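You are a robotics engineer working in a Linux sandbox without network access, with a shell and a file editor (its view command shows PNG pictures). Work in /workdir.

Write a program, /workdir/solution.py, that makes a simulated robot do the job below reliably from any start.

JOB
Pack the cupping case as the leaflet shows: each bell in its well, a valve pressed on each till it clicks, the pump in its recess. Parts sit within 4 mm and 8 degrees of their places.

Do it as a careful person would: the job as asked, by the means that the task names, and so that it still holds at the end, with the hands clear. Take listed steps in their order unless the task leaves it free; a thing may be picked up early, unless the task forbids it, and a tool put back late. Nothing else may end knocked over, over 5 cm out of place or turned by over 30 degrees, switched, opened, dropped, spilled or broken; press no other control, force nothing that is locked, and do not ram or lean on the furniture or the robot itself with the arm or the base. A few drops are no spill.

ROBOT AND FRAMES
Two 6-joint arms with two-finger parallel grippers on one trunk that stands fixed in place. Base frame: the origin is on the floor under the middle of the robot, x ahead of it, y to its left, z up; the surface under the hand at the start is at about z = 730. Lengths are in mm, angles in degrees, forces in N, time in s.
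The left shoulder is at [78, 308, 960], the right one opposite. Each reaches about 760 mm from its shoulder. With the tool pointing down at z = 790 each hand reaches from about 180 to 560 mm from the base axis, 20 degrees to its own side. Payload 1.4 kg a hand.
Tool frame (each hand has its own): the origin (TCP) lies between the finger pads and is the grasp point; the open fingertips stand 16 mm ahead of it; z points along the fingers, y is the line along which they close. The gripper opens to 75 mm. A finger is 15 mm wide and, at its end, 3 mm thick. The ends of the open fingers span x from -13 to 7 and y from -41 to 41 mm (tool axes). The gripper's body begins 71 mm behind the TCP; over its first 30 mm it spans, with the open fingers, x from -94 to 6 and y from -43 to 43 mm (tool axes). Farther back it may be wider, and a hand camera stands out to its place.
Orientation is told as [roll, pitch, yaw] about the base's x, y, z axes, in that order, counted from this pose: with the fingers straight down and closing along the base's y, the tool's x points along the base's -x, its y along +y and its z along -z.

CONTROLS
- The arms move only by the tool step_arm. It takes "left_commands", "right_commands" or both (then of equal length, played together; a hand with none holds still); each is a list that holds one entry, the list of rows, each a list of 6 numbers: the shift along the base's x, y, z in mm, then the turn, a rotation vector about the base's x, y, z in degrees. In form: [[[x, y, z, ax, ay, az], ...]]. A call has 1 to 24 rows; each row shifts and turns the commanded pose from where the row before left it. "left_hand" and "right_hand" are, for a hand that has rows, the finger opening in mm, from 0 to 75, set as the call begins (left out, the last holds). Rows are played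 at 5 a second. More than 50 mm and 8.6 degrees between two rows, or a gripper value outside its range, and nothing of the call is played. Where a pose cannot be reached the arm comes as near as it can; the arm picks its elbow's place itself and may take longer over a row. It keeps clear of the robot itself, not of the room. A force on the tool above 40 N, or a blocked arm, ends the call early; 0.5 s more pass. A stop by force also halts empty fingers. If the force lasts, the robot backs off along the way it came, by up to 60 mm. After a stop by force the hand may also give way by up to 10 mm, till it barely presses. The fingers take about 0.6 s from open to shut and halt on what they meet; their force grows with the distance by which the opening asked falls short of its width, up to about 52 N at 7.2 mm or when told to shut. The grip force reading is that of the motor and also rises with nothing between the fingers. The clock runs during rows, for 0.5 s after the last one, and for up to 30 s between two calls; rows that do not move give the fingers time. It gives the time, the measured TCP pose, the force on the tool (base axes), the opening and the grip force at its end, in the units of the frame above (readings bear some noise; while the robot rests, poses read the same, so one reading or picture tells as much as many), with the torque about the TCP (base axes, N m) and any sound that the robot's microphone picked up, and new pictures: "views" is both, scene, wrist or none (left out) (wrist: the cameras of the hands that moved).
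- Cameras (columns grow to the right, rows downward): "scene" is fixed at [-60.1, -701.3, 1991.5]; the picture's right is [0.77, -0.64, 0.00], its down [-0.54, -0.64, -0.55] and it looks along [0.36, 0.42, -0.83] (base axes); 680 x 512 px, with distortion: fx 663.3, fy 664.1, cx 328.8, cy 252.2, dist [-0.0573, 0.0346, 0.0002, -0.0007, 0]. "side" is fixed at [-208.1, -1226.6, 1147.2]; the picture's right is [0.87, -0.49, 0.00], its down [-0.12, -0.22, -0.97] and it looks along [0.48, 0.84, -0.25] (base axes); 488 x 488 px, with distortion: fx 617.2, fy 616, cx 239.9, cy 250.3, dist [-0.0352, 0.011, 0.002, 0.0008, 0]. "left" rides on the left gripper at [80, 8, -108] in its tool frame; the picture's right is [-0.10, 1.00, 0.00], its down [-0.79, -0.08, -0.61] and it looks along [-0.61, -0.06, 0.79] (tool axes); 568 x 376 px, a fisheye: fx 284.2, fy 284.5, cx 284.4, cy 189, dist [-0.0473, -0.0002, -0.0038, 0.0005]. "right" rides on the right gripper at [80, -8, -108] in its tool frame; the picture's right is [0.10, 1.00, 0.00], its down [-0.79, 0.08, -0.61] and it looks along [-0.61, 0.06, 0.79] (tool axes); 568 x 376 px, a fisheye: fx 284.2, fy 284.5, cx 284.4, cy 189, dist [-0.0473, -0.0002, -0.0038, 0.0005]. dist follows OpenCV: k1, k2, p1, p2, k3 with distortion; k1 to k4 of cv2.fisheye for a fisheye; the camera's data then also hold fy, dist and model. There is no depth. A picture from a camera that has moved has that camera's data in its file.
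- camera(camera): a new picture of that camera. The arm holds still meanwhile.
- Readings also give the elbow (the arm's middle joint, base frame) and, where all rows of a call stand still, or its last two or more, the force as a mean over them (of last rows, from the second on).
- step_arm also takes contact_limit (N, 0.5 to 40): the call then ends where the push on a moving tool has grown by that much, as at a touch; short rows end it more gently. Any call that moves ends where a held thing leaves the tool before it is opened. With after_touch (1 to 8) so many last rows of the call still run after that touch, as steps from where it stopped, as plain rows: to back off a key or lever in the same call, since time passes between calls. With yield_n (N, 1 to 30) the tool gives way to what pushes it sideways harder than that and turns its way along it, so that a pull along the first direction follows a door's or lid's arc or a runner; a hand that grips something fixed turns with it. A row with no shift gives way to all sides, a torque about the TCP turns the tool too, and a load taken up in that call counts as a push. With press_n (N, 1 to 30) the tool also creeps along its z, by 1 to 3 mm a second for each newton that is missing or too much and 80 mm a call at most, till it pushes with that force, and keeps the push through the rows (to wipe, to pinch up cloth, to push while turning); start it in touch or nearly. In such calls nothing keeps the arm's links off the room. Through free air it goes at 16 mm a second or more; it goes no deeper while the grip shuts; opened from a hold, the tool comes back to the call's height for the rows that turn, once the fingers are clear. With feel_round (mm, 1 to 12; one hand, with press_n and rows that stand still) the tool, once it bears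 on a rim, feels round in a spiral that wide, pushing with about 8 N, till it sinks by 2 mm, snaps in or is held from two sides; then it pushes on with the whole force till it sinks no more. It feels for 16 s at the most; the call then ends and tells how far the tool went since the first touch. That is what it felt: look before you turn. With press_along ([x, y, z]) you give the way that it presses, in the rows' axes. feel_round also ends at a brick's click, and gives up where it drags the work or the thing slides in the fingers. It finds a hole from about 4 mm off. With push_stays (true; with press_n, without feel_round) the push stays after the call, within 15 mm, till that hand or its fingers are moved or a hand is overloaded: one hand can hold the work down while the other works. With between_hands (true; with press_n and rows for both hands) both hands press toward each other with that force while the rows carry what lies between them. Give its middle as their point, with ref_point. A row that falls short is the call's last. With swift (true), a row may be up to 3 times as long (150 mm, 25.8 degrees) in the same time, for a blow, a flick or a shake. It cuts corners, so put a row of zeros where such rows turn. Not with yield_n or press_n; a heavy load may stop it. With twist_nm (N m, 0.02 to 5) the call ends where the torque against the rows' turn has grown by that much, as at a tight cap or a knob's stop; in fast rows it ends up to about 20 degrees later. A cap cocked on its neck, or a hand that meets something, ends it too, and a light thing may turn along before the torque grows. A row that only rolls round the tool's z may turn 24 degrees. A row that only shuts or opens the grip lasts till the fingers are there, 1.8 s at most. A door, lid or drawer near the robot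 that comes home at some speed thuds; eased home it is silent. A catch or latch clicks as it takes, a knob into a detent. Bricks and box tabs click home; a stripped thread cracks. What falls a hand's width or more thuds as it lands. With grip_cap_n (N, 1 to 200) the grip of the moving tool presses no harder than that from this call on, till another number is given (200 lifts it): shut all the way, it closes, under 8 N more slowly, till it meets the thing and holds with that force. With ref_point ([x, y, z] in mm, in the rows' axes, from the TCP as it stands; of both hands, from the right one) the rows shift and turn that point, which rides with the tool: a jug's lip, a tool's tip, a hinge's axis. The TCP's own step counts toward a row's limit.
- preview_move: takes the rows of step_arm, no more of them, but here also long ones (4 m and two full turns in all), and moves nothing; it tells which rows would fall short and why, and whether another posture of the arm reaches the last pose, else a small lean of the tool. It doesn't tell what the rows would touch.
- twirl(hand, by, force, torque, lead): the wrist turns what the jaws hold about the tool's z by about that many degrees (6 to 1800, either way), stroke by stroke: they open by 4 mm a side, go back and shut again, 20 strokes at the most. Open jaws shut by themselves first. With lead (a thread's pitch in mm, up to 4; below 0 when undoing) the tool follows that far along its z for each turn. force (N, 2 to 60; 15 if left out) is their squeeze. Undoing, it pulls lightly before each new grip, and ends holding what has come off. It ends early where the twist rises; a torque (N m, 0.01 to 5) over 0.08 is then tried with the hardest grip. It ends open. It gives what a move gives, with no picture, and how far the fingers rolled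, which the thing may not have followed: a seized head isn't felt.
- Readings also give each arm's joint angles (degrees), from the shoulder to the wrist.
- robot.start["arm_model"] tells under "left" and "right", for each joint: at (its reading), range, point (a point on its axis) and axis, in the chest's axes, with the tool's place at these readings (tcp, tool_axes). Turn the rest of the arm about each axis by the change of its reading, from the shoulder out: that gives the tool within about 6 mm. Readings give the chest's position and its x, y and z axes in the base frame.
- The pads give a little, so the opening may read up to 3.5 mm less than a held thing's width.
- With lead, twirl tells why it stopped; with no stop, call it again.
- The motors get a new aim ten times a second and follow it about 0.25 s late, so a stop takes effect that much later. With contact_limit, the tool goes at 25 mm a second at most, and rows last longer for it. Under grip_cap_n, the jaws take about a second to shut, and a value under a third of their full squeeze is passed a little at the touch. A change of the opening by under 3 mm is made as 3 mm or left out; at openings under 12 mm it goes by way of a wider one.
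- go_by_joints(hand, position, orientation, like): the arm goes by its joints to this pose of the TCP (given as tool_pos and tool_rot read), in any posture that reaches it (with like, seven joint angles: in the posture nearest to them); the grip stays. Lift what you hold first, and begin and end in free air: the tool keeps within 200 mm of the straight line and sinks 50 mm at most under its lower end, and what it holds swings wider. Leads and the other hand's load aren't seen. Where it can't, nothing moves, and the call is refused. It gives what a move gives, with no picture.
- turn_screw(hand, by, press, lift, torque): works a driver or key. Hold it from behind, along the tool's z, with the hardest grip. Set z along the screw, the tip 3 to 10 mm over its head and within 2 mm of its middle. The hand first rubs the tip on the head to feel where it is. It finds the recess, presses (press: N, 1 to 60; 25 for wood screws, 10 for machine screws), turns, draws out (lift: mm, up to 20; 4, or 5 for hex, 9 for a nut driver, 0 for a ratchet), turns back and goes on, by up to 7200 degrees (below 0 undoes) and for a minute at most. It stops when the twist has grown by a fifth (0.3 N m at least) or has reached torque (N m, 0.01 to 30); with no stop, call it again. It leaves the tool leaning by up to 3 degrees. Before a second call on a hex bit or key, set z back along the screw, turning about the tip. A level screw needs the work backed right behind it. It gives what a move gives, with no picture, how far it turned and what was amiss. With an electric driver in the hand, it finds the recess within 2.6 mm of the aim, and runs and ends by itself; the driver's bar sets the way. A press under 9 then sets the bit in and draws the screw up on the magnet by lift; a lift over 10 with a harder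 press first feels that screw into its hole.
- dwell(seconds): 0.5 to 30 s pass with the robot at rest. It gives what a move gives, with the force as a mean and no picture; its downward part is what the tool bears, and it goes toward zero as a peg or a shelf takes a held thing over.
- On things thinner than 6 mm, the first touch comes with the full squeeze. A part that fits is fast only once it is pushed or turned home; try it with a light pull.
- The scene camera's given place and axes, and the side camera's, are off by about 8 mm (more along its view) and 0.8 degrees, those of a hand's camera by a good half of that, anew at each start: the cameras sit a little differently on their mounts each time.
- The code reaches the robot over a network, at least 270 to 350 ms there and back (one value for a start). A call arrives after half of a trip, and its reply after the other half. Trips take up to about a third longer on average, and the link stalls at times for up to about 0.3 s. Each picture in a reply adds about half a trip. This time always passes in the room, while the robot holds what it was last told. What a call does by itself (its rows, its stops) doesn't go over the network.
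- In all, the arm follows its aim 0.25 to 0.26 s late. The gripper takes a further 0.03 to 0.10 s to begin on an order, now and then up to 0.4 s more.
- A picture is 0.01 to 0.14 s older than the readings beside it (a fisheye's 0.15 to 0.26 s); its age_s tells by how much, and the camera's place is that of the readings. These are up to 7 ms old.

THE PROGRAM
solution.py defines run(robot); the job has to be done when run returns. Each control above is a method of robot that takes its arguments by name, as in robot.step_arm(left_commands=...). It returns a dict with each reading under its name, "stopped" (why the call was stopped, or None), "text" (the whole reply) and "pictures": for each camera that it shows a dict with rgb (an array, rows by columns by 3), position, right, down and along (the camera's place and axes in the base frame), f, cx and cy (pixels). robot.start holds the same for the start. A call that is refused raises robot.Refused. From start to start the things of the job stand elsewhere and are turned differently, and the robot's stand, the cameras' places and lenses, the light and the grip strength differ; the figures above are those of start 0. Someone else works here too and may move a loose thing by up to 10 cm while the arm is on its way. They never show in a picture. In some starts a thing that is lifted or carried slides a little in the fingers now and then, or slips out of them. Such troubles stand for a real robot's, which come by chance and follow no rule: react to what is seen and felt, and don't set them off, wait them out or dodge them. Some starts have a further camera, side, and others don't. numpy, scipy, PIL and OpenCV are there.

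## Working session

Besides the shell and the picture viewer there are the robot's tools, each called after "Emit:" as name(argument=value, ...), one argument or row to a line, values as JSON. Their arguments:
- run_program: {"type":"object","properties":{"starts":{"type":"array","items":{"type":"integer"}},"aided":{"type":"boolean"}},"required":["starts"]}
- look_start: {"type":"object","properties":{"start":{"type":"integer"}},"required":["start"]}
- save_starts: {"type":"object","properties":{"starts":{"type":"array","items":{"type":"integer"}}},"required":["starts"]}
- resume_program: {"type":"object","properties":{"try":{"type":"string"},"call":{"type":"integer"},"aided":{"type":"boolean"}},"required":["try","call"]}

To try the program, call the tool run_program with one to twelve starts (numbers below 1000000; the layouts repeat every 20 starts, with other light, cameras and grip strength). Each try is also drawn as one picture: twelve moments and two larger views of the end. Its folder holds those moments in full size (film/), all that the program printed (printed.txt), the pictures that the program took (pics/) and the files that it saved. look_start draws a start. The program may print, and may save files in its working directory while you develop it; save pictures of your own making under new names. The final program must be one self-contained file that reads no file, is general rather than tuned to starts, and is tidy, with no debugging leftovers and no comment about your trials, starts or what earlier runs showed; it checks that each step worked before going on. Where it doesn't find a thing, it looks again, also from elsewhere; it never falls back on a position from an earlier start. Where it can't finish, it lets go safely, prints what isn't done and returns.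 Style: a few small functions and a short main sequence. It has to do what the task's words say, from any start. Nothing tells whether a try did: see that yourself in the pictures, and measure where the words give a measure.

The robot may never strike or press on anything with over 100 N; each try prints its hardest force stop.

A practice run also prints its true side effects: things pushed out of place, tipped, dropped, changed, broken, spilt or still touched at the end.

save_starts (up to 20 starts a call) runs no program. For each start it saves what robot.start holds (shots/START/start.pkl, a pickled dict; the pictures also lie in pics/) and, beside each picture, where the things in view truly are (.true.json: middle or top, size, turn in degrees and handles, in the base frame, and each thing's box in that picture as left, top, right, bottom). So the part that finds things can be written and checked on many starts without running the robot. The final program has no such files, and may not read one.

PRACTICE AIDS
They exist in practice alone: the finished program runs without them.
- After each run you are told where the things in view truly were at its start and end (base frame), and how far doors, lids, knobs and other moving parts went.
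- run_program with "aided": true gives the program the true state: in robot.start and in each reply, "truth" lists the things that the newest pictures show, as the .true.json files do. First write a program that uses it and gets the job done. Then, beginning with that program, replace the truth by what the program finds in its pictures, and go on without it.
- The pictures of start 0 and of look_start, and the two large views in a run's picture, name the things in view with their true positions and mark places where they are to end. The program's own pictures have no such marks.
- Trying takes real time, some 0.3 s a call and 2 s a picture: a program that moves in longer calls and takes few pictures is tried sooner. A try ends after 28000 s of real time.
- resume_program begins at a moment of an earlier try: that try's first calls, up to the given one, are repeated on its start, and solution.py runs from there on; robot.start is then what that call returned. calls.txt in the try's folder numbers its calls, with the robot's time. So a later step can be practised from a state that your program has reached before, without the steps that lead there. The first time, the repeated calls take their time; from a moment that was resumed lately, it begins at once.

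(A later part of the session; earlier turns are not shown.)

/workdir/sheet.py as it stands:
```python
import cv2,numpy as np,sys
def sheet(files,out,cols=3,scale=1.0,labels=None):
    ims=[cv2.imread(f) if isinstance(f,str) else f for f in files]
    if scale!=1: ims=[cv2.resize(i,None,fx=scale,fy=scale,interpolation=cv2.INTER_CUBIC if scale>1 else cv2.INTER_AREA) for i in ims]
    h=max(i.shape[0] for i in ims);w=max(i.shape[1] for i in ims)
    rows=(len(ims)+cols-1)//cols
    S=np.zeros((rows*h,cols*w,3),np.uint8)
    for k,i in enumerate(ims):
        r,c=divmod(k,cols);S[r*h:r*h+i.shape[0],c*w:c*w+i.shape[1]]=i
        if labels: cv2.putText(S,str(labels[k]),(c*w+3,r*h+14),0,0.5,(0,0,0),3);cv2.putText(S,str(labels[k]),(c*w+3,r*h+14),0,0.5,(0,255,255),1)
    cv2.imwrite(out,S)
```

```bash
cd /workdir; df -h . | tail -1; cat > kin.py <<'E'
import numpy as np, cv2, pickle
from scipy.spatial.transform import Rotation as Rot
np.set_printoptions(precision=2,suppress=True,linewidth=170)
DOWN=np.diag([-1.,1.,-1.])
inv=np.linalg.inv
def rpy(r,p,y): return Rot.from_euler('xyz',[r,p,y],degrees=True).as_matrix()@DOWN
def pose(R,p):
    T=np.eye(4);T[:3,:3]=R;T[:3,3]=p;return T
def rv(v): return Rot.from_rotvec(np.asarray(v,float),degrees=True).as_matrix()
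def se3(v): return pose(rv(v[3:]),v[:3])
def log6(T): return np.r_[T[:3,3],Rot.from_matrix(T[:3,:3]).as_rotvec(degrees=True)]
BASE={'left':np.array([60.,300,960]),'right':np.array([60.,-300,960])}
OFF=np.array([[0,0,0],[20,0,0],[0,0,264],[245,0,60],[0,0,-74],[0,0,0],[-44,0,-166.3]])
AX=np.eye(3)[[2,1,1,1,0,2]]
LO=np.array([-140,-88,-88,-178,-88,-118.]);HI=np.array([140,118,85,-2,88,118.])
def frames(h,a):
    T=pose(np.eye(3),BASE[h]);F=[]
    for k in range(6):
        T=T@pose(rv(AX[k]*a[k]),OFF[k]);F.append(T)
    F.append(T@pose(DOWN,OFF[6]));return F
def fk(h,a): return frames(h,a)[-1]
def ik(h,T):
    M=T[:3,:3]@DOWN;W=T[:3,3]-M@OFF[6]-BASE[h]
    a1=np.arctan2(W[1],W[0]);M=rv([0,0,-np.degrees(a1)])@M
    a5=-np.arcsin(M[1,2]);f=np.arctan2(M[0,2],M[2,2]);a6=np.arctan2(M[1,0],M[1,1])
    r=np.hypot(W[0],W[1])-20+74*np.sin(f);z=W[2]+74*np.cos(f)
    l1,l2=264,np.hypot(245,60);d=np.hypot(r,z)
    c=(d*d-l1*l1-l2*l2)/(2*l1*l2)
    if abs(c)>1: return None
    e=np.arccos(c);a2=np.arctan2(r,z)-np.arctan2(l2*np.sin(e),l1+l2*c);a3=e-np.arctan2(245,60)
    return np.degrees([a1,a2,a3,f-a2-a3,a5,a6])
def ok(h,T,m=3):
    a=ik(h,T)
    return a is not None and (a>LO+m).all() and (a<HI-m).all() and a[2]>-76.2+18
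def tool(o,h): return pose(rpy(*o[h+'_tool_rot']),o[h+'_tool_pos'])
def lean(p,yaw,pitch,roll=0):
    return pose(rv([0,0,yaw])@rv([0,-pitch,0])@rv([roll,0,0])@DOWN,p)
def campose(pic):
    R=np.array([pic['right'],pic['down'],pic['along']],float).T
    u,_,v=np.linalg.svd(R);return pose(u@v,pic['position'])
class Log:
    def __init__(s,robot):
        s.r=robot;s.start=robot.start;s.Refused=robot.Refused;s.f=open('log.pkl','wb');s.put('start',{},robot.start)
    def put(s,n,k,o):
        o=dict(o);o['pictures']={c:dict(p,rgb=cv2.imencode('.png',p['rgb'])[1]) for c,p in (o.get('pictures') or {}).items()}
        pickle.dump((n,k,o),s.f);s.f.flush()
    def __getattr__(s,n):
        def f(**k):
            o=getattr(s.r,n)(**k);s.put(n,k,o);return o
        return f
def load(d):
    L=[];f=open(d+'/log.pkl','rb')
    while True:
        try:n,k,o=pickle.load(f)
        except EOFError:return L
        for p in o['pictures'].values():p['rgb']=cv2.imdecode(p['rgb'],1)
        L.append((n,k,o))
class Arm:
    def __init__(s,robot,h):
        s.r=robot;s.h=h;s.o=robot.start;s.T=tool(s.o,h)
    def path(s,Ts,settle=2,hand=None,**k):
        rows=[];P=s.T
        for T in Ts:
            rows.append(list(np.r_[T[:3,3]-P[:3,3],Rot.from_matrix(T[:3,:3]@P[:3,:3].T).as_rotvec(degrees=True)]));P=T
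        rows+=[[0.]*6]*settle
        while rows:
            a={s.h+'_commands':[rows[:24]]};rows=rows[24:]
            if hand is not None:a[s.h+'_hand']=hand
            kk=dict(k)
            if rows: kk.pop('views',None)
            s.o=s.r.step_arm(**a,**kk);s.T=tool(s.o,s.h)
            if s.o['stopped']: print('STOPPED',s.o['stopped']);break
        return s.o
    def go(s,T,step=35,**k):
        a,b=ik(s.h,s.T),ik(s.h,T)
        for n in range(1,99):
            Ts=[s.T]+[fk(s.h,a+(b-a)*(i+1)/n) for i in range(n)]
            if all(np.linalg.norm(d[:3])<step and np.linalg.norm(d[3:])<8 for d in (log6(inv(A)@B) for A,B in zip(Ts,Ts[1:]))):break
        return s.path(Ts[1:],**k)
    def line(s,T,step=20,**k):
        d=T[:3,3]-s.T[:3,3];w=Rot.from_matrix(T[:3,:3]@s.T[:3,:3].T).as_rotvec(degrees=True)
        n=int(max(1,np.ceil(np.linalg.norm(d)/step),np.ceil(np.linalg.norm(w)/6)))
        return s.path([pose(rv(w*(i+1)/n)@s.T[:3,:3],s.T[:3,3]+d*(i+1)/n) for i in range(n)],**k)
    def say(s,m=''):
        o,h=s.o,s.h;print(m,o['t'],o[h+'_tool_pos'],o[h+'_tool_rot'],'F',o[h+'_ft_force'],'w',o[h+'_gripper_width'],o[h+'_grasp_force'],o['stopped'],[l for l in o['text'].split('\n') if not l.startswith(('left_','right_','t:','chest')) and 'allow a turn' not in l])
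E
python3 - <<'E'
import sys
sys.path.insert(0,'/workdir')
from kin import *
print(ik('right',pose(rpy(0.1,-35.4,0.3),[561.1,-63.8,869.8])),[28.1, 46.8, 0.0, 67.8, 33.2, 105.6, 23.3])
print(ik('left',pose(rpy(0.8,-0.1,0.1),[371.2,456.4,950.2])),[-23.4, 25.6, 0.0, 79.9, 74.0, 90.7, -23.4])
for z in (750,780,810,850,900):
  print('z',z)
  for yaw in (0,30,60,90,110):
    print('  yaw',yaw,[(p,(lambda r:(min(r),max(r)) if r else None)([r for r in range(100,750,5) if ok('right',lean([60+r,-300,z],yaw,p))])) for p in (-35,-20,0,15,25,35,45)])
E
```

```text
/dev/vda        252G  1.5G   80G   2% /
[ 28.13  46.81 -22.25 -56.74 -15.6  -23.27] [28.1, 46.8, 0.0, 67.8, 33.2, 105.6, 23.3]
[ 23.48  25.65 -10.21 -15.86   0.69 -23.38] [-23.4, 25.6, 0.0, 79.9, 74.0, 90.7, -23.4]
z 750
  yaw 0 [(-35, (100, 325)), (-20, (100, 400)), (0, (100, 480)), (15, (135, 545)), (25, (180, 590)), (35, (220, 630)), (45, (260, 665))]
  yaw 30 [(-35, (100, 345)), (-20, (100, 415)), (0, (100, 490)), (15, (130, 545)), (25, (170, 580)), (35, (200, 615)), (45, (230, 650))]
  yaw 60 [(-35, (100, 410)), (-20, (100, 455)), (0, (100, 505)), (15, (125, 535)), (25, (140, 555)), (35, (140, 575)), (45, (115, 590))]
  yaw 90 [(-35, (100, 495)), (-20, (100, 515)), (0, (105, 525)), (15, (115, 525)), (25, (100, 525)), (35, (160, 520)), (45, (265, 510))]
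  yaw 110 [(-35, (100, 565)), (-20, (100, 560)), (0, (125, 540)), (15, (105, 520)), (25, None), (35, None), (45, None)]
z 780
  yaw 0 [(-35, (100, 315)), (-20, (100, 395)), (0, (100, 480)), (15, (115, 545)), (25, (165, 585)), (35, (215, 625)), (45, (255, 665))]
  yaw 30 [(-35, (100, 335)), (-20, (100, 410)), (0, (100, 485)), (15, (115, 540)), (25, (150, 575)), (35, (190, 615)), (45, (225, 645))]
  yaw 60 [(-35, (100, 400)), (-20, (100, 455)), (0, (100, 500)), (15, (105, 535)), (25, (120, 555)), (35, (120, 575)), (45, (115, 590))]
  yaw 90 [(-35, (100, 495)), (-20, (100, 510)), (0, (100, 520)), (15, (100, 525)), (25, (100, 520)), (35, (160, 515)), (45, (265, 505))]
  yaw 110 [(-35, (100, 565)), (-20, (100, 555)), (0, (105, 535)), (15, (100, 515)), (25, None), (35, None), (45, None)]
z 810
  yaw 0 [(-35, (100, 300)), (-20, (100, 380)), (0, (100, 475)), (15, (100, 540)), (25, (130, 580)), (35, (190, 625)), (45, (245, 665))]
  yaw 30 [(-35, (100, 320)), (-20, (100, 400)), (0, (100, 480)), (15, (100, 535)), (25, (115, 575)), (35, (160, 610)), (45, (210, 645))]
  yaw 60 [(-35, (100, 390)), (-20, (100, 445)), (0, (100, 495)), (15, (100, 530)), (25, (100, 550)), (35, (100, 570)), (45, (115, 585))]
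  yaw 90 [(-35, (100, 495)), (-20, (100, 510)), (0, (100, 515)), (15, (100, 520)), (25, (100, 515)), (35, (160, 510)), (45, (265, 505))]
  yaw 110 [(-35, (100, 565)), (-20, (100, 555)), (0, (100, 535)), (15, (100, 510)), (25, None), (35, None), (45, None)]
z 850
  yaw 0 [(-35, (100, 270)), (-20, (100, 360)), (0, (100, 465)), (15, (100, 530)), (25, (100, 575)), (35, (100, 615)), (45, (200, 660))]
  yaw 30 [(-35, (100, 290)), (-20, (100, 375)), (0, (100, 470)), (15, (100, 525)), (25, (100, 565)), (35, (100, 600)), (45, (100, 640))]
  yaw 60 [(-35, (100, 365)), (-20, (100, 430)), (0, (100, 485)), (15, (100, 520)), (25, (100, 540)), (35, (100, 560)), (45, (115, 580))]
  yaw 90 [(-35, (100, 490)), (-20, (100, 500)), (0, (100, 510)), (15, (100, 510)), (25, (100, 505)), (35, (160, 500)), (45, (265, 485))]
  yaw 110 [(-35, (100, 560)), (-20, (100, 545)), (0, (100, 525)), (15, (100, 495)), (25, None), (35, None), (45, None)]
z 900
  yaw 0 [(-35, (100, 210)), (-20, (100, 315)), (0, (100, 445)), (15, (100, 515)), (25, (100, 560)), (35, (100, 605)), (45, (120, 645))]
  yaw 30 [(-35, (100, 235)), (-20, (100, 335)), (0, (100, 450)), (15, (100, 510)), (25, (100, 550)), (35, (100, 590)), (45, (100, 625))]
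  yaw 60 [(-35, (100, 320)), (-20, (100, 395)), (0, (100, 465)), (15, (100, 505)), (25, (100, 525)), (35, (100, 545)), (45, (115, 565))]
  yaw 90 [(-35, (100, 465)), (-20, (100, 480)), (0, (100, 485)), (15, (100, 485)), (25, (100, 480)), (35, (160, 470)), (45, (265, 450))]
  yaw 110 [(-35, (100, 550)), (-20, (100, 535)), (0, (100, 505)), (15, (100, 465)), (25, None), (35, None), (45, None)]
```

```bash
cd /workdir; cat > solution.py <<'E'
import sys; sys.path.insert(0,'/workdir')
from kin import *
def run(robot):
    robot=Log(robot)
    c=[t for t in robot.start['truth'] if t['name']=='cupping case'][0]['centre']
    A={h:Arm(robot,h) for h in ('left','right')}
    park={h:lean([300,s*380,930],0,0) for h,s in (('left',1),('right',-1))}
    for h in A: A[h].go(park[h])
    rng=np.random.default_rng(1)
    for h in A:
        a=A[h];n=0
        while n<16:
            p=np.array(c)+[rng.uniform(-80,80),rng.uniform(-90,90),0];p[2]=rng.uniform(800,900)
            b=p-BASE[h];y=np.degrees(np.arctan2(b[1],b[0]))
            T=lean(p,y+rng.uniform(-60,60),rng.uniform(-15,30),rng.uniform(-8,8))
            if not ok(h,T): continue
            a.go(T,views='wrist',hand=[75,75,75,40,17,0,75,75][n%8]);a.say(h);n+=1
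        a.go(park[h],hand=75)
    l,r=A['left'],A['right']
    for T1,T2 in ((lean([380,-40,900],0,0),lean([380,80,860],-90,50)),):
        print(ok('right',T1),ok('left',T2))
        r.go(T1,hand=17);l.go(lean([380,160,880],-90,35),views='wrist');l.go(lean([380,100,880],-90,35),views='wrist')
        l.go(lean([340,110,940],-90,35),views='wrist')
        l.go(lean([420,110,840],-90,45),views='wrist')
        l.go(lean([340,110,840],-90,45),views='both')
        l.go(lean([380,200,880],-90,35))
    # small steps
    for d in ([1,0,0],[1,0,0],[1,0,0],[1,0,0],[-1,0,0],[-1,0,0],[-1,0,0],[-1,0,0],[-1,0,0],[0,1,0],[0,1,0],[0,1,0],[0,-1,0],[0,-1,0],[0,-1,0],[0,0,-1],[0,0,-1],[0,0,-1],[0,0,-1],[0,0,1],[0,0,1],[0,0,1],[0,0,1]):
        r.o=robot.step_arm(right_commands=[[d+[0,0,0]]]);r.say(str(d))
    r.o=robot.dwell(seconds=3);r.say('dwell')
E
```

```text
(no output)
```

Emit:
run_program(
  starts=[0,9,16],
  aided=true,
)

```text
start 0: the program ran to its end; ended at 153 s after 67 calls; force stops 0; side effects: none; picture: runs/004_start0/film.png
truly, at the start (base frame, mm): cupping case middle [480.0, -100.0, 744.0], turned -90.0 degrees; medium cupping bell middle [480.0, 218.0, 766.0], turned -10.0 degrees; large cupping bell middle [345.0, 154.0, 766.0], turned 147.0 degrees; large cupping bell middle [550.0, 291.0, 766.0], turned 0.0 degrees; large cupping bell middle [450.0, 119.0, 766.0], turned 0.0 degrees; small cupping bell middle [548.0, 93.0, 766.0], turned -124.0 degrees; small cupping bell middle [432.0, 278.0, 766.0], turned -17.0 degrees; medium cupping bell middle [550.0, 205.0, 766.0], turned 0.0 degrees; medium cupping bell middle [412.0, 378.0, 762.0], turned -72.0 degrees; hand pump middle [376.0, -398.0, 750.0], turned 92.0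 degrees; cup valve middle [551.0, -341.0, 742.0], turned -69.0 degrees; cup valve middle [442.0, -334.0, 742.0], turned -146.0 degrees; cup valve middle [521.0, -427.0, 742.0], turned -167.0 degrees; cup valve middle [562.0, -521.0, 743.0], turned 145.0 degrees; cup valve middle [311.0, -124.0, 738.0], turned 160.0 degrees; cup valve middle [512.0, -346.0, 743.0], turned -178.0 degrees
truly, at the end (base frame, mm): cupping case middle [480.0, -100.0, 744.0], turned -90.0 degrees; medium cupping bell middle [480.0, 218.0, 766.0], turned -10.0 degrees; large cupping bell middle [345.0, 154.0, 766.0], turned 147.0 degrees; large cupping bell middle [550.0, 291.0, 766.0], turned 0.0 degrees; large cupping bell middle [450.0, 119.0, 766.0], turned 0.0 degrees; small cupping bell middle [548.0, 93.0, 766.0], turned -124.0 degrees; small cupping bell middle [432.0, 278.0, 766.0], turned -17.0 degrees; medium cupping bell middle [550.0, 205.0, 766.0], turned 0.0 degrees; medium cupping bell middle [412.0, 378.0, 762.0], turned -72.0 degrees; hand pump middle [376.0, -398.0, 750.0], turned 92.0 degrees; cup valve middle [551.0, -341.0, 742.0], turned -69.0 degrees; cup valve middle [442.0, -334.0, 742.0], turned -146.0 degrees; cup valve middle [521.0, -427.0, 742.0], turned -167.0 degrees; cup valve middle [562.0, -521.0, 743.0], turned 145.0 degrees; cup valve middle [311.0, -124.0, 738.0], turned 160.0 degrees; cup valve middle [512.0, -346.0, 743.0], turned -178.0 degrees
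[-7.4, -1.7, -5.3] F [1.6, 1.4, 1.0] w 0.0 39.9 None []
right 98.5 [468.9, -181.7, 822.5] [-7.0, 0.2, -17.9] F [2.9, 0.7, 0.0] w 74.9 0.1 None []
right 102.7 [476.5, -66.8, 834.4] [-2.1, -23.4, 80.1] F [3.4, 0.8, -1.5] w 74.9 0.2 None []
True True
[1, 0, 0] 125.5 [378.0, -40.2, 901.7] [0.3, 0.2, 0.0] F [-0.7, -1.0, -0.2] w 17.6 0.2 None []
[1, 0, 0] 126.5 [377.7, -39.4, 901.9] [0.3, 0.2, 0.1] F [-1.8, -2.0, -0.2] w 17.6 0.2 None []
[1, 0, 0] 127.5 [379.0, -38.9, 902.1] [0.3, 0.2, 0.1] F [-3.2, -1.5, -1.4] w 17.6 0.1 None []
[1, 0, 0] 128.5 [380.0, -38.2, 902.0] [0.4, 0.2, 0.1] F [-2.9, -1.7, -1.0] w 17.6 0.0 None []
[-1, 0, 0] 129.6 [380.3, -38.4, 902.1] [0.4, 0.1, 0.1] F [-0.5, -0.1, 1.1] w 17.6 0.1 None []
[-1, 0, 0] 130.6 [379.9, -38.1, 902.0] [0.4, 0.2, 0.1] F [0.2, -0.2, -0.1] w 17.6 0.2 None []
[-1, 0, 0] 131.7 [379.5, -37.8, 901.8] [0.3, 0.2, 0.1] F [1.4, 1.5, 0.5] w 17.6 0.2 None []
[-1, 0, 0] 132.8 [377.6, -38.6, 899.4] [0.1, 0.5, 0.1] F [1.8, 1.4, 0.2] w 17.6 0.0 None []
[-1, 0, 0] 133.8 [376.6, -39.2, 899.0] [0.0, 0.6, 0.0] F [2.9, 1.6, 0.6] w 17.6 0.1 None []
[0, 1, 0] 134.9 [376.3, -38.7, 898.9] [0.0, 0.7, 0.0] F [0.0, -0.9, -0.1] w 17.6 0.1 None []
[0, 1, 0] 135.9 [376.3, -38.8, 899.1] [0.0, 0.7, 0.0] F [1.1, -0.6, 0.1] w 17.6 0.0 None []
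[0, 1, 0] 136.9 [376.2, -37.5, 899.3] [0.1, 0.6, 0.0] F [-1.2, -1.7, -0.6] w 17.6 0.0 None []
[0, -1, 0] 138.0 [376.6, -37.5, 899.7] [0.1, 0.5, 0.0] F [-0.8, -1.5, -1.1] w 17.6 0.1 None []
[0, -1, 0] 139.3 [376.5, -37.7, 899.7] [0.0, 0.4, -0.1] F [8.5, 5.2, 0.8] w 17.6 0.1 None []
[0, -1, 0] 140.3 [376.1, -39.3, 899.1] [-0.1, 0.5, -0.2] F [2.5, 1.3, 0.4] w 17.6 0.1 None []
[0, 0, -1] 141.4 [375.8, -39.4, 897.8] [-0.1, 0.6, -0.2] F [2.4, 1.2, 0.1] w 17.6 0.0 None []
[0, 0, -1] 142.5 [375.3, -38.8, 897.4] [-0.1, 0.6, -0.1] F [3.9, 2.2, 1.4] w 17.6 0.0 None []
[0, 0, -1] 143.5 [376.2, -39.2, 896.3] [-0.1, 0.5, -0.2] F [4.0, 1.2, 1.4] w 17.6 0.0 None []
[0, 0, -1] 144.6 [376.1, -39.1, 895.4] [-0.1, 0.5, -0.2] F [-0.3, -0.4, -0.3] w 17.6 0.1 None []
[0, 0, 1] 145.7 [376.0, -39.1, 895.6] [-0.1, 0.5, -0.2] F [-1.3, 0.1, 0.0] w 17.6 0.2 None []
[0, 0, 1] 146.8 [376.1, -39.0, 895.9] [-0.1, 0.5, -0.2] F [-1.4, -1.8, -0.9] w 17.6 0.1 None []
[0, 0, 1] 147.8 [376.3, -38.8, 897.4] [0.0, 0.4, -0.1] F [-1.0, -0.9, -2.0] w 17.6 0.1 None []
[0, 0, 1] 148.9 [375.4, -39.0, 897.5] [-0.1, 0.6, -0.1] F [-0.1, 0.4, -1.0] w 17.6 0.2 None []
dwell 152.7 [375.5, -38.9, 897.6] [-0.1, 0.5, -0.1] F [-0.4, -1.3, -0.7] w 17.6 0.0 None []

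start 9: the program ran to its end; ended at 143 s after 67 calls; force stops 0; side effects: none; picture: runs/004_start9/film.png
truly, at the start (base frame, mm): cupping case middle [389.0, -7.0, 744.0], turned -177.0 degrees; medium cupping bell middle [256.0, 469.0, 762.0], turned -61.0 degrees; large cupping bell middle [294.0, 278.0, 766.0], turned 114.0 degrees; large cupping bell middle [500.0, 391.0, 766.0], turned 0.0 degrees; large cupping bell middle [273.0, 366.0, 766.0], turned 98.0 degrees; small cupping bell middle [535.0, 204.0, 766.0], turned -8.0 degrees; small cupping bell middle [347.0, 388.0, 766.0], turned 7.0 degrees; medium cupping bell middle [500.0, 305.0, 766.0], turned 0.0 degrees; medium cupping bell middle [434.0, 201.0, 766.0], turned 111.0 degrees; hand pump middle [315.0, -306.0, 750.0], turned 86.0 degrees; cup valve middle [332.0, -155.0, 738.0], turned 176.0 degrees; cup valve middle [388.0, -219.0, 742.0], turned -116.0 degrees; cup valve middle [492.0, -361.0, 742.0], turned -38.0 degrees; cup valve middle [510.0, -395.0, 745.0], turned 0.0 degrees; cup valve middle [471.0, -189.0, 742.0], turned -16.0 degrees; cup valve middle [254.0, -215.0, 742.0], turned 51.0 degrees
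truly, at the end (base frame, mm): cupping case middle [389.0, -7.0, 744.0], turned -177.0 degrees; medium cupping bell middle [256.0, 469.0, 762.0], turned -61.0 degrees; large cupping bell middle [294.0, 278.0, 766.0], turned 114.0 degrees; large cupping bell middle [500.0, 391.0, 766.0], turned 0.0 degrees; large cupping bell middle [273.0, 366.0, 766.0], turned 98.0 degrees; small cupping bell middle [535.0, 204.0, 766.0], turned -8.0 degrees; small cupping bell middle [347.0, 388.0, 766.0], turned 7.0 degrees; medium cupping bell middle [500.0, 305.0, 766.0], turned 0.0 degrees; medium cupping bell middle [434.0, 201.0, 766.0], turned 111.0 degrees; hand pump middle [315.0, -306.0, 750.0], turned 86.0 degrees; cup valve middle [332.0, -155.0, 738.0], turned 176.0 degrees; cup valve middle [388.0, -219.0, 742.0], turned -116.0 degrees; cup valve middle [492.0, -361.0, 742.0], turned -38.0 degrees; cup valve middle [510.0, -395.0, 745.0], turned 0.0 degrees; cup valve middle [471.0, -189.0, 742.0], turned -16.0 degrees; cup valve middle [254.0, -215.0, 742.0], turned 51.0 degrees
 -27.8, 81.5] F [-2.7, -2.8, 0.0] w 0.0 44.4 None []
right 92.5 [329.7, -31.5, 805.2] [-3.3, 3.3, 57.3] F [1.6, 1.3, 0.0] w 75.0 0.1 None []
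right 94.5 [354.2, -79.2, 874.0] [-7.5, -11.9, 54.7] F [1.4, 1.1, 0.7] w 75.0 0.0 None []
True True
[1, 0, 0] 116.9 [379.5, -38.9, 901.4] [0.5, -0.4, -0.2] F [-6.6, -3.9, -2.3] w 17.2 0.0 None []
[1, 0, 0] 117.9 [379.9, -38.8, 902.4] [0.6, -0.4, -0.3] F [3.8, 3.4, 0.4] w 17.2 0.1 None []
[1, 0, 0] 118.9 [380.0, -39.3, 901.5] [0.6, -0.3, -0.3] F [-2.7, -0.7, -0.9] w 17.2 0.0 None []
[1, 0, 0] 120.0 [381.0, -38.7, 901.8] [0.6, -0.4, -0.3] F [-3.1, -0.4, -1.1] w 17.2 0.1 None []
[-1, 0, 0] 121.0 [381.1, -38.7, 901.9] [0.6, -0.4, -0.3] F [-2.6, -2.6, -1.1] w 17.2 0.1 None []
[-1, 0, 0] 122.0 [381.1, -38.4, 902.0] [0.6, -0.4, -0.3] F [1.1, 1.4, 1.2] w 17.2 0.1 None []
[-1, 0, 0] 123.0 [379.6, -39.2, 900.2] [0.5, -0.2, -0.3] F [6.6, 5.7, 0.8] w 17.2 0.1 None []
[-1, 0, 0] 124.0 [377.9, -38.9, 899.4] [0.3, 0.0, -0.2] F [3.6, 2.3, 0.5] w 17.2 0.1 None []
[-1, 0, 0] 125.0 [377.8, -39.0, 899.3] [0.3, 0.1, -0.2] F [3.1, 1.4, -0.2] w 17.2 0.1 None []
[0, 1, 0] 126.0 [377.3, -38.6, 899.3] [0.3, 0.1, -0.2] F [3.9, 1.5, 0.1] w 17.2 0.1 None []
[0, 1, 0] 127.0 [377.3, -38.4, 899.1] [0.3, 0.1, -0.2] F [-1.1, -1.7, -2.0] w 17.2 0.1 None []
[0, 1, 0] 128.1 [377.3, -38.2, 899.4] [0.3, 0.0, -0.2] F [-2.2, -1.0, -0.6] w 17.2 0.1 None []
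[0, -1, 0] 129.2 [377.6, -38.0, 899.5] [0.4, -0.1, -0.2] F [0.7, 0.5, 0.1] w 17.2 0.0 None []
[0, -1, 0] 130.2 [378.1, -39.3, 899.2] [0.4, 0.0, -0.4] F [8.0, 6.3, 1.3] w 17.2 0.1 None []
[0, -1, 0] 131.2 [377.0, -38.9, 898.9] [0.3, 0.1, -0.3] F [2.7, 1.5, -0.4] w 17.2 0.1 None []
[0, 0, -1] 132.2 [376.9, -39.7, 898.0] [0.2, 0.1, -0.3] F [1.5, 1.5, 0.1] w 17.2 0.1 None []
[0, 0, -1] 133.2 [377.2, -40.3, 897.2] [0.3, 0.1, -0.4] F [3.5, 2.6, 0.2] w 17.2 0.1 None []
[0, 0, -1] 134.2 [377.4, -39.2, 896.9] [0.4, -0.1, -0.3] F [0.1, 0.3, -0.1] w 17.2 0.0 None []
[0, 0, -1] 135.2 [377.4, -39.2, 896.4] [0.4, -0.1, -0.3] F [1.8, 1.1, 0.0] w 17.2 0.1 None []
[0, 0, 1] 136.2 [377.2, -39.2, 896.4] [0.4, -0.1, -0.3] F [2.2, 0.7, 0.0] w 17.2 0.0 None []
[0, 0, 1] 137.2 [377.1, -39.3, 896.5] [0.4, -0.1, -0.3] F [0.4, 1.0, -0.8] w 17.2 0.1 None []
[0, 0, 1] 138.3 [377.2, -39.7, 897.1] [0.3, 0.0, -0.3] F [-1.5, -2.1, -1.1] w 17.2 0.1 None []
[0, 0, 1] 139.3 [376.7, -39.0, 897.7] [0.3, 0.0, -0.3] F [-7.0, -4.8, -2.4] w 17.2 0.0 None []
dwell 143.1 [377.2, -39.2, 898.0] [0.4, 0.0, -0.3] F [-0.2, -0.8, -1.1] w 17.2 0.1 None []

start 16: the program ran to its end; ended at 150 s after 67 calls; force stops 0; side effects: none; picture: runs/004_start16/film.png
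truly, at the start (base frame, mm): cupping case middle [455.0, 49.0, 744.0], turned -88.0 degrees; medium cupping bell middle [362.0, 357.0, 766.0], turned -15.0 degrees; large cupping bell middle [278.0, 304.0, 766.0], turned 43.0 degrees; large cupping bell middle [525.0, 428.0, 766.0], turned 133.0 degrees; large cupping bell middle [400.0, 269.0, 766.0], turned 0.0 degrees; small cupping bell middle [486.0, 287.0, 766.0], turned -43.0 degrees; small cupping bell middle [465.0, 530.0, 762.0], turned -10.0 degrees; medium cupping bell middle [500.0, 355.0, 766.0], turned 0.0 degrees; medium cupping bell middle [309.0, 433.0, 766.0], turned 152.0 degrees; hand pump middle [315.0, -256.0, 750.0], turned 86.0 degrees; cup valve middle [419.0, -205.0, 742.0], turned 150.0 degrees; cup valve middle [476.0, -233.0, 742.0], turned 14.0 degrees; cup valve middle [479.0, -368.0, 742.0], turned 95.0 degrees; cup valve middle [505.0, -314.0, 742.0], turned -142.0 degrees; cup valve middle [511.0, -139.0, 742.0], turned 124.0 degrees; cup valve middle [257.0, -137.0, 742.0], turned 67.0 degrees
truly, at the end (base frame, mm): cupping case middle [455.0, 49.0, 744.0], turned -88.0 degrees; medium cupping bell middle [362.0, 357.0, 766.0], turned -15.0 degrees; large cupping bell middle [278.0, 304.0, 766.0], turned 43.0 degrees; large cupping bell middle [525.0, 428.0, 766.0], turned 133.0 degrees; large cupping bell middle [400.0, 269.0, 766.0], turned 0.0 degrees; small cupping bell middle [486.0, 287.0, 766.0], turned -43.0 degrees; small cupping bell middle [465.0, 530.0, 762.0], turned -10.0 degrees; medium cupping bell middle [500.0, 355.0, 766.0], turned 0.0 degrees; medium cupping bell middle [309.0, 433.0, 766.0], turned 152.0 degrees; hand pump middle [315.0, -256.0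, 750.0], turned 86.0 degrees; cup valve middle [419.0, -205.0, 742.0], turned 150.0 degrees; cup valve middle [476.0, -233.0, 742.0], turned 14.0 degrees; cup valve middle [479.0, -368.0, 742.0], turned 95.0 degrees; cup valve middle [505.0, -314.0, 742.0], turned -142.0 degrees; cup valve middle [511.0, -139.0, 742.0], turned 124.0 degrees; cup valve middle [257.0, -137.0, 742.0], turned 67.0 degrees
ht 93.0 [505.9, 43.8, 834.5] [7.2, -28.2, 12.6] F [-1.4, -1.3, 0.9] w 0.0 42.2 None []
right 95.9 [391.4, -1.9, 893.8] [-7.4, -23.9, 68.6] F [2.7, 0.9, 0.2] w 74.8 0.0 None []
right 98.4 [450.5, 101.7, 868.2] [-4.9, -24.8, 53.7] F [-9.9, -11.4, -2.3] w 74.8 0.0 None []
True True
[1, 0, 0] 122.7 [377.3, -38.4, 901.3] [0.5, 0.5, 0.3] F [-4.1, -1.9, -0.8] w 17.5 0.1 None []
[1, 0, 0] 123.7 [377.0, -37.8, 901.3] [0.5, 0.5, 0.3] F [-7.7, -7.1, -2.3] w 17.5 0.1 None []
[1, 0, 0] 124.9 [379.1, -38.3, 902.0] [0.6, 0.4, 0.1] F [-6.0, -5.0, -1.5] w 17.5 0.0 None []
[1, 0, 0] 126.0 [379.6, -38.2, 902.5] [0.6, 0.4, 0.1] F [-5.7, -4.1, -1.6] w 17.5 0.1 None []
[-1, 0, 0] 127.1 [379.3, -37.2, 902.4] [0.6, 0.3, 0.2] F [4.9, 3.3, 0.5] w 17.5 0.2 None []
[-1, 0, 0] 128.1 [379.4, -37.6, 902.0] [0.6, 0.4, 0.2] F [0.1, 0.3, -0.2] w 17.5 0.1 None []
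[-1, 0, 0] 129.2 [378.7, -38.8, 901.0] [0.4, 0.6, 0.1] F [7.1, 5.6, 2.7] w 17.5 0.1 None []
[-1, 0, 0] 130.3 [376.1, -39.3, 898.5] [0.3, 0.7, 0.2] F [1.6, 2.0, 1.4] w 17.5 0.0 None []
[-1, 0, 0] 131.3 [374.9, -39.0, 898.5] [0.3, 0.8, 0.2] F [4.5, 3.4, 0.8] w 17.5 0.0 None []
[0, 1, 0] 132.3 [375.0, -39.2, 898.2] [0.3, 0.8, 0.2] F [1.1, 0.8, -0.4] w 17.5 0.0 None []
[0, 1, 0] 133.4 [375.1, -38.1, 898.7] [0.3, 0.7, 0.2] F [7.5, 3.8, 0.7] w 17.5 0.0 None []
[0, 1, 0] 134.5 [375.4, -37.6, 899.0] [0.4, 0.6, 0.2] F [0.5, -0.4, -0.9] w 17.5 0.1 None []
[0, -1, 0] 135.6 [375.9, -38.0, 899.3] [0.4, 0.6, 0.1] F [5.1, 3.0, 0.2] w 17.5 0.1 None []
[0, -1, 0] 136.7 [375.7, -37.9, 899.1] [0.4, 0.6, 0.1] F [2.5, 1.0, 0.5] w 17.5 0.0 None []
[0, -1, 0] 137.8 [375.0, -39.0, 898.4] [0.3, 0.7, 0.1] F [4.8, 3.5, 0.4] w 17.5 0.0 None []
[0, 0, -1] 138.9 [374.6, -39.1, 897.4] [0.3, 0.7, 0.1] F [1.3, 1.9, 0.4] w 17.5 0.1 None []
[0, 0, -1] 140.0 [374.7, -38.9, 897.0] [0.3, 0.7, 0.1] F [2.7, 1.7, 0.9] w 17.5 0.1 None []
[0, 0, -1] 141.1 [374.5, -38.5, 896.7] [0.4, 0.6, 0.2] F [8.2, 5.2, 1.1] w 17.5 0.0 None []
[0, 0, -1] 142.1 [374.4, -39.0, 895.2] [0.3, 0.7, 0.1] F [2.1, 0.8, 1.1] w 17.5 0.0 None []
[0, 0, 1] 143.2 [374.6, -39.3, 895.3] [0.3, 0.7, 0.1] F [0.5, 1.1, -1.7] w 17.5 0.0 None []
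[0, 0, 1] 144.3 [374.4, -39.2, 895.4] [0.3, 0.7, 0.1] F [-0.7, -0.1, -0.8] w 17.5 0.1 None []
[0, 0, 1] 145.3 [374.7, -39.4, 895.9] [0.3, 0.7, 0.1] F [-0.3, -1.0, -0.6] w 17.5 0.1 None []
[0, 0, 1] 146.4 [374.5, -39.2, 896.5] [0.3, 0.7, 0.1] F [-0.1, 0.0, -1.2] w 17.5 0.0 None []
dwell 150.3 [374.6, -39.1, 896.7] [0.3, 0.7, 0.1] F [-0.5, -0.6, -1.6] w 17.5 0.0 None []
```

```bash
cd /workdir; python3 -c "
from sheet import *
from kin import *
L=load('runs/004_start0')
ims=[(i,c,p['rgb'][...,::-1]) for i,(n,k,o) in enumerate(L) for c,p in o['pictures'].items()]
print([(i,c) for i,c,_ in ims])
sheet([x[2] for x in ims[-7:] if x[1]=='left'],'v/a.png',3,1.2)
"
```

```text
[(0, 'scene'), (0, 'right'), (0, 'left'), (0, 'side'), (3, 'left'), (4, 'left'), (5, 'left'), (6, 'left'), (7, 'left'), (8, 'left'), (9, 'left'), (10, 'left'), (11, 'left'), (12, 'left'), (13, 'left'), (14, 'left'), (15, 'left'), (16, 'left'), (17, 'left'), (18, 'left'), (20, 'right'), (21, 'right'), (22, 'right'), (23, 'right'), (24, 'right'), (25, 'right'), (26, 'right'), (27, 'right'), (28, 'right'), (29, 'right'), (30, 'right'), (31, 'right'), (32, 'right'), (33, 'right'), (34, 'right'), (35, 'right'), (38, 'left'), (39, 'left'), (40, 'left'), (41, 'left'), (42, 'scene'), (42, 'left')]
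```

View /workdir/v/a.png

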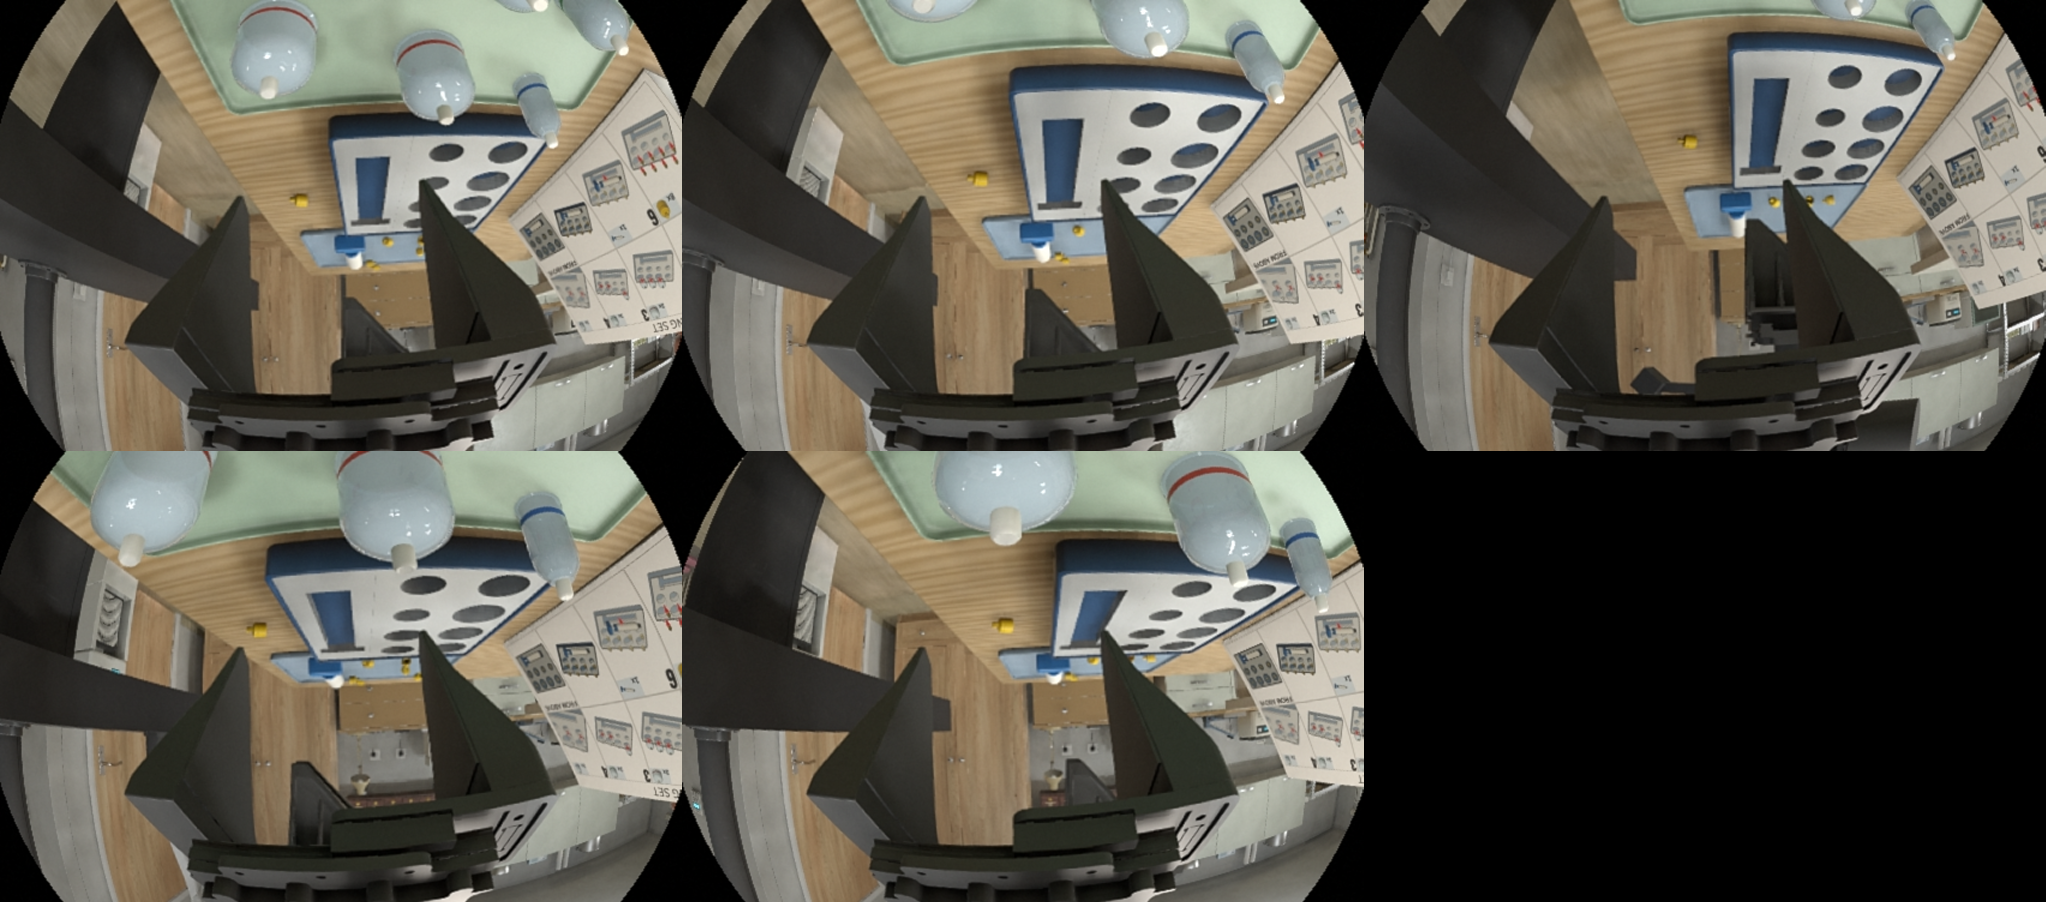

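```bash
cd /workdir; cat > vis.py <<'E'
from kin import *
def project(pic,Pc):
    """camera-frame points -> pixels"""
    Pc=np.asarray(Pc,float);x,y,z=Pc[...,0],Pc[...,1],Pc[...,2];k=pic['dist']
    if pic['model']=='fisheye':
        r=np.hypot(x,y)+1e-9;t=np.arctan2(r,z);t2=t*t
        s=t*(1+t2*(k[0]+t2*(k[1]+t2*(k[2]+t2*k[3]))))/r;u,v=x*s,y*s
    else:
        z=np.maximum(z,1);x=x/z;y=y/z;r2=np.minimum(x*x+y*y,1.5);s=1+r2*(k[0]+r2*(k[1]+r2*k[4]))
        u=x*s+2*k[2]*x*y+k[3]*(r2+2*x*x);v=y*s+k[2]*(r2+2*y*y)+2*k[3]*x*y
    return np.stack([u*pic['f']+pic['cx'],v*pic['fy']+pic['cy']],-1)
def rays(pic,uv):
    uv=np.asarray(uv,float);u=(uv[...,0]-pic['cx'])/pic['f'];v=(uv[...,1]-pic['cy'])/pic['fy'];k=pic['dist']
    r=np.hypot(u,v)+1e-9;t=r.copy()
    for _ in range(8):
        t2=t*t;t=r/(1+t2*(k[0]+t2*(k[1]+t2*(k[2]+t2*k[3]))))
    return np.stack([u/r*np.sin(t),v/r*np.sin(t),np.cos(t)],-1)
def apply(T,P): return np.asarray(P,float)@T[:3,:3].T+T[:3,3]
def topview(pic,C,x0,x1,y0,y1,z,res=1.,T=np.eye(4)):
    X,Y=np.meshgrid(np.arange(x0,x1,res),np.arange(y1,y0,-res))
    uv=project(pic,apply(inv(C)@T,np.stack([X,Y,np.full_like(X,z,dtype=float)],-1))).astype(np.float32)
    return cv2.remap(pic['rgb'],uv[...,0],uv[...,1],cv2.INTER_CUBIC)
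E
python3 -c "
from sheet import *
from vis import *
L=load('runs/004_start0')
ims=[]
for i in (3,4,5,9,10,20,21,22,26):
    p=list(L[i][2]['pictures'].values())[0]
    ims.append(topview(p,campose(p),-170,170,-140,140,758,0.5,pose(rv([0,0,-90]),[480,-100,0]))[...,::-1])
sheet(ims,'v/a.png',3,1)
"
```

```text
(no output)
```

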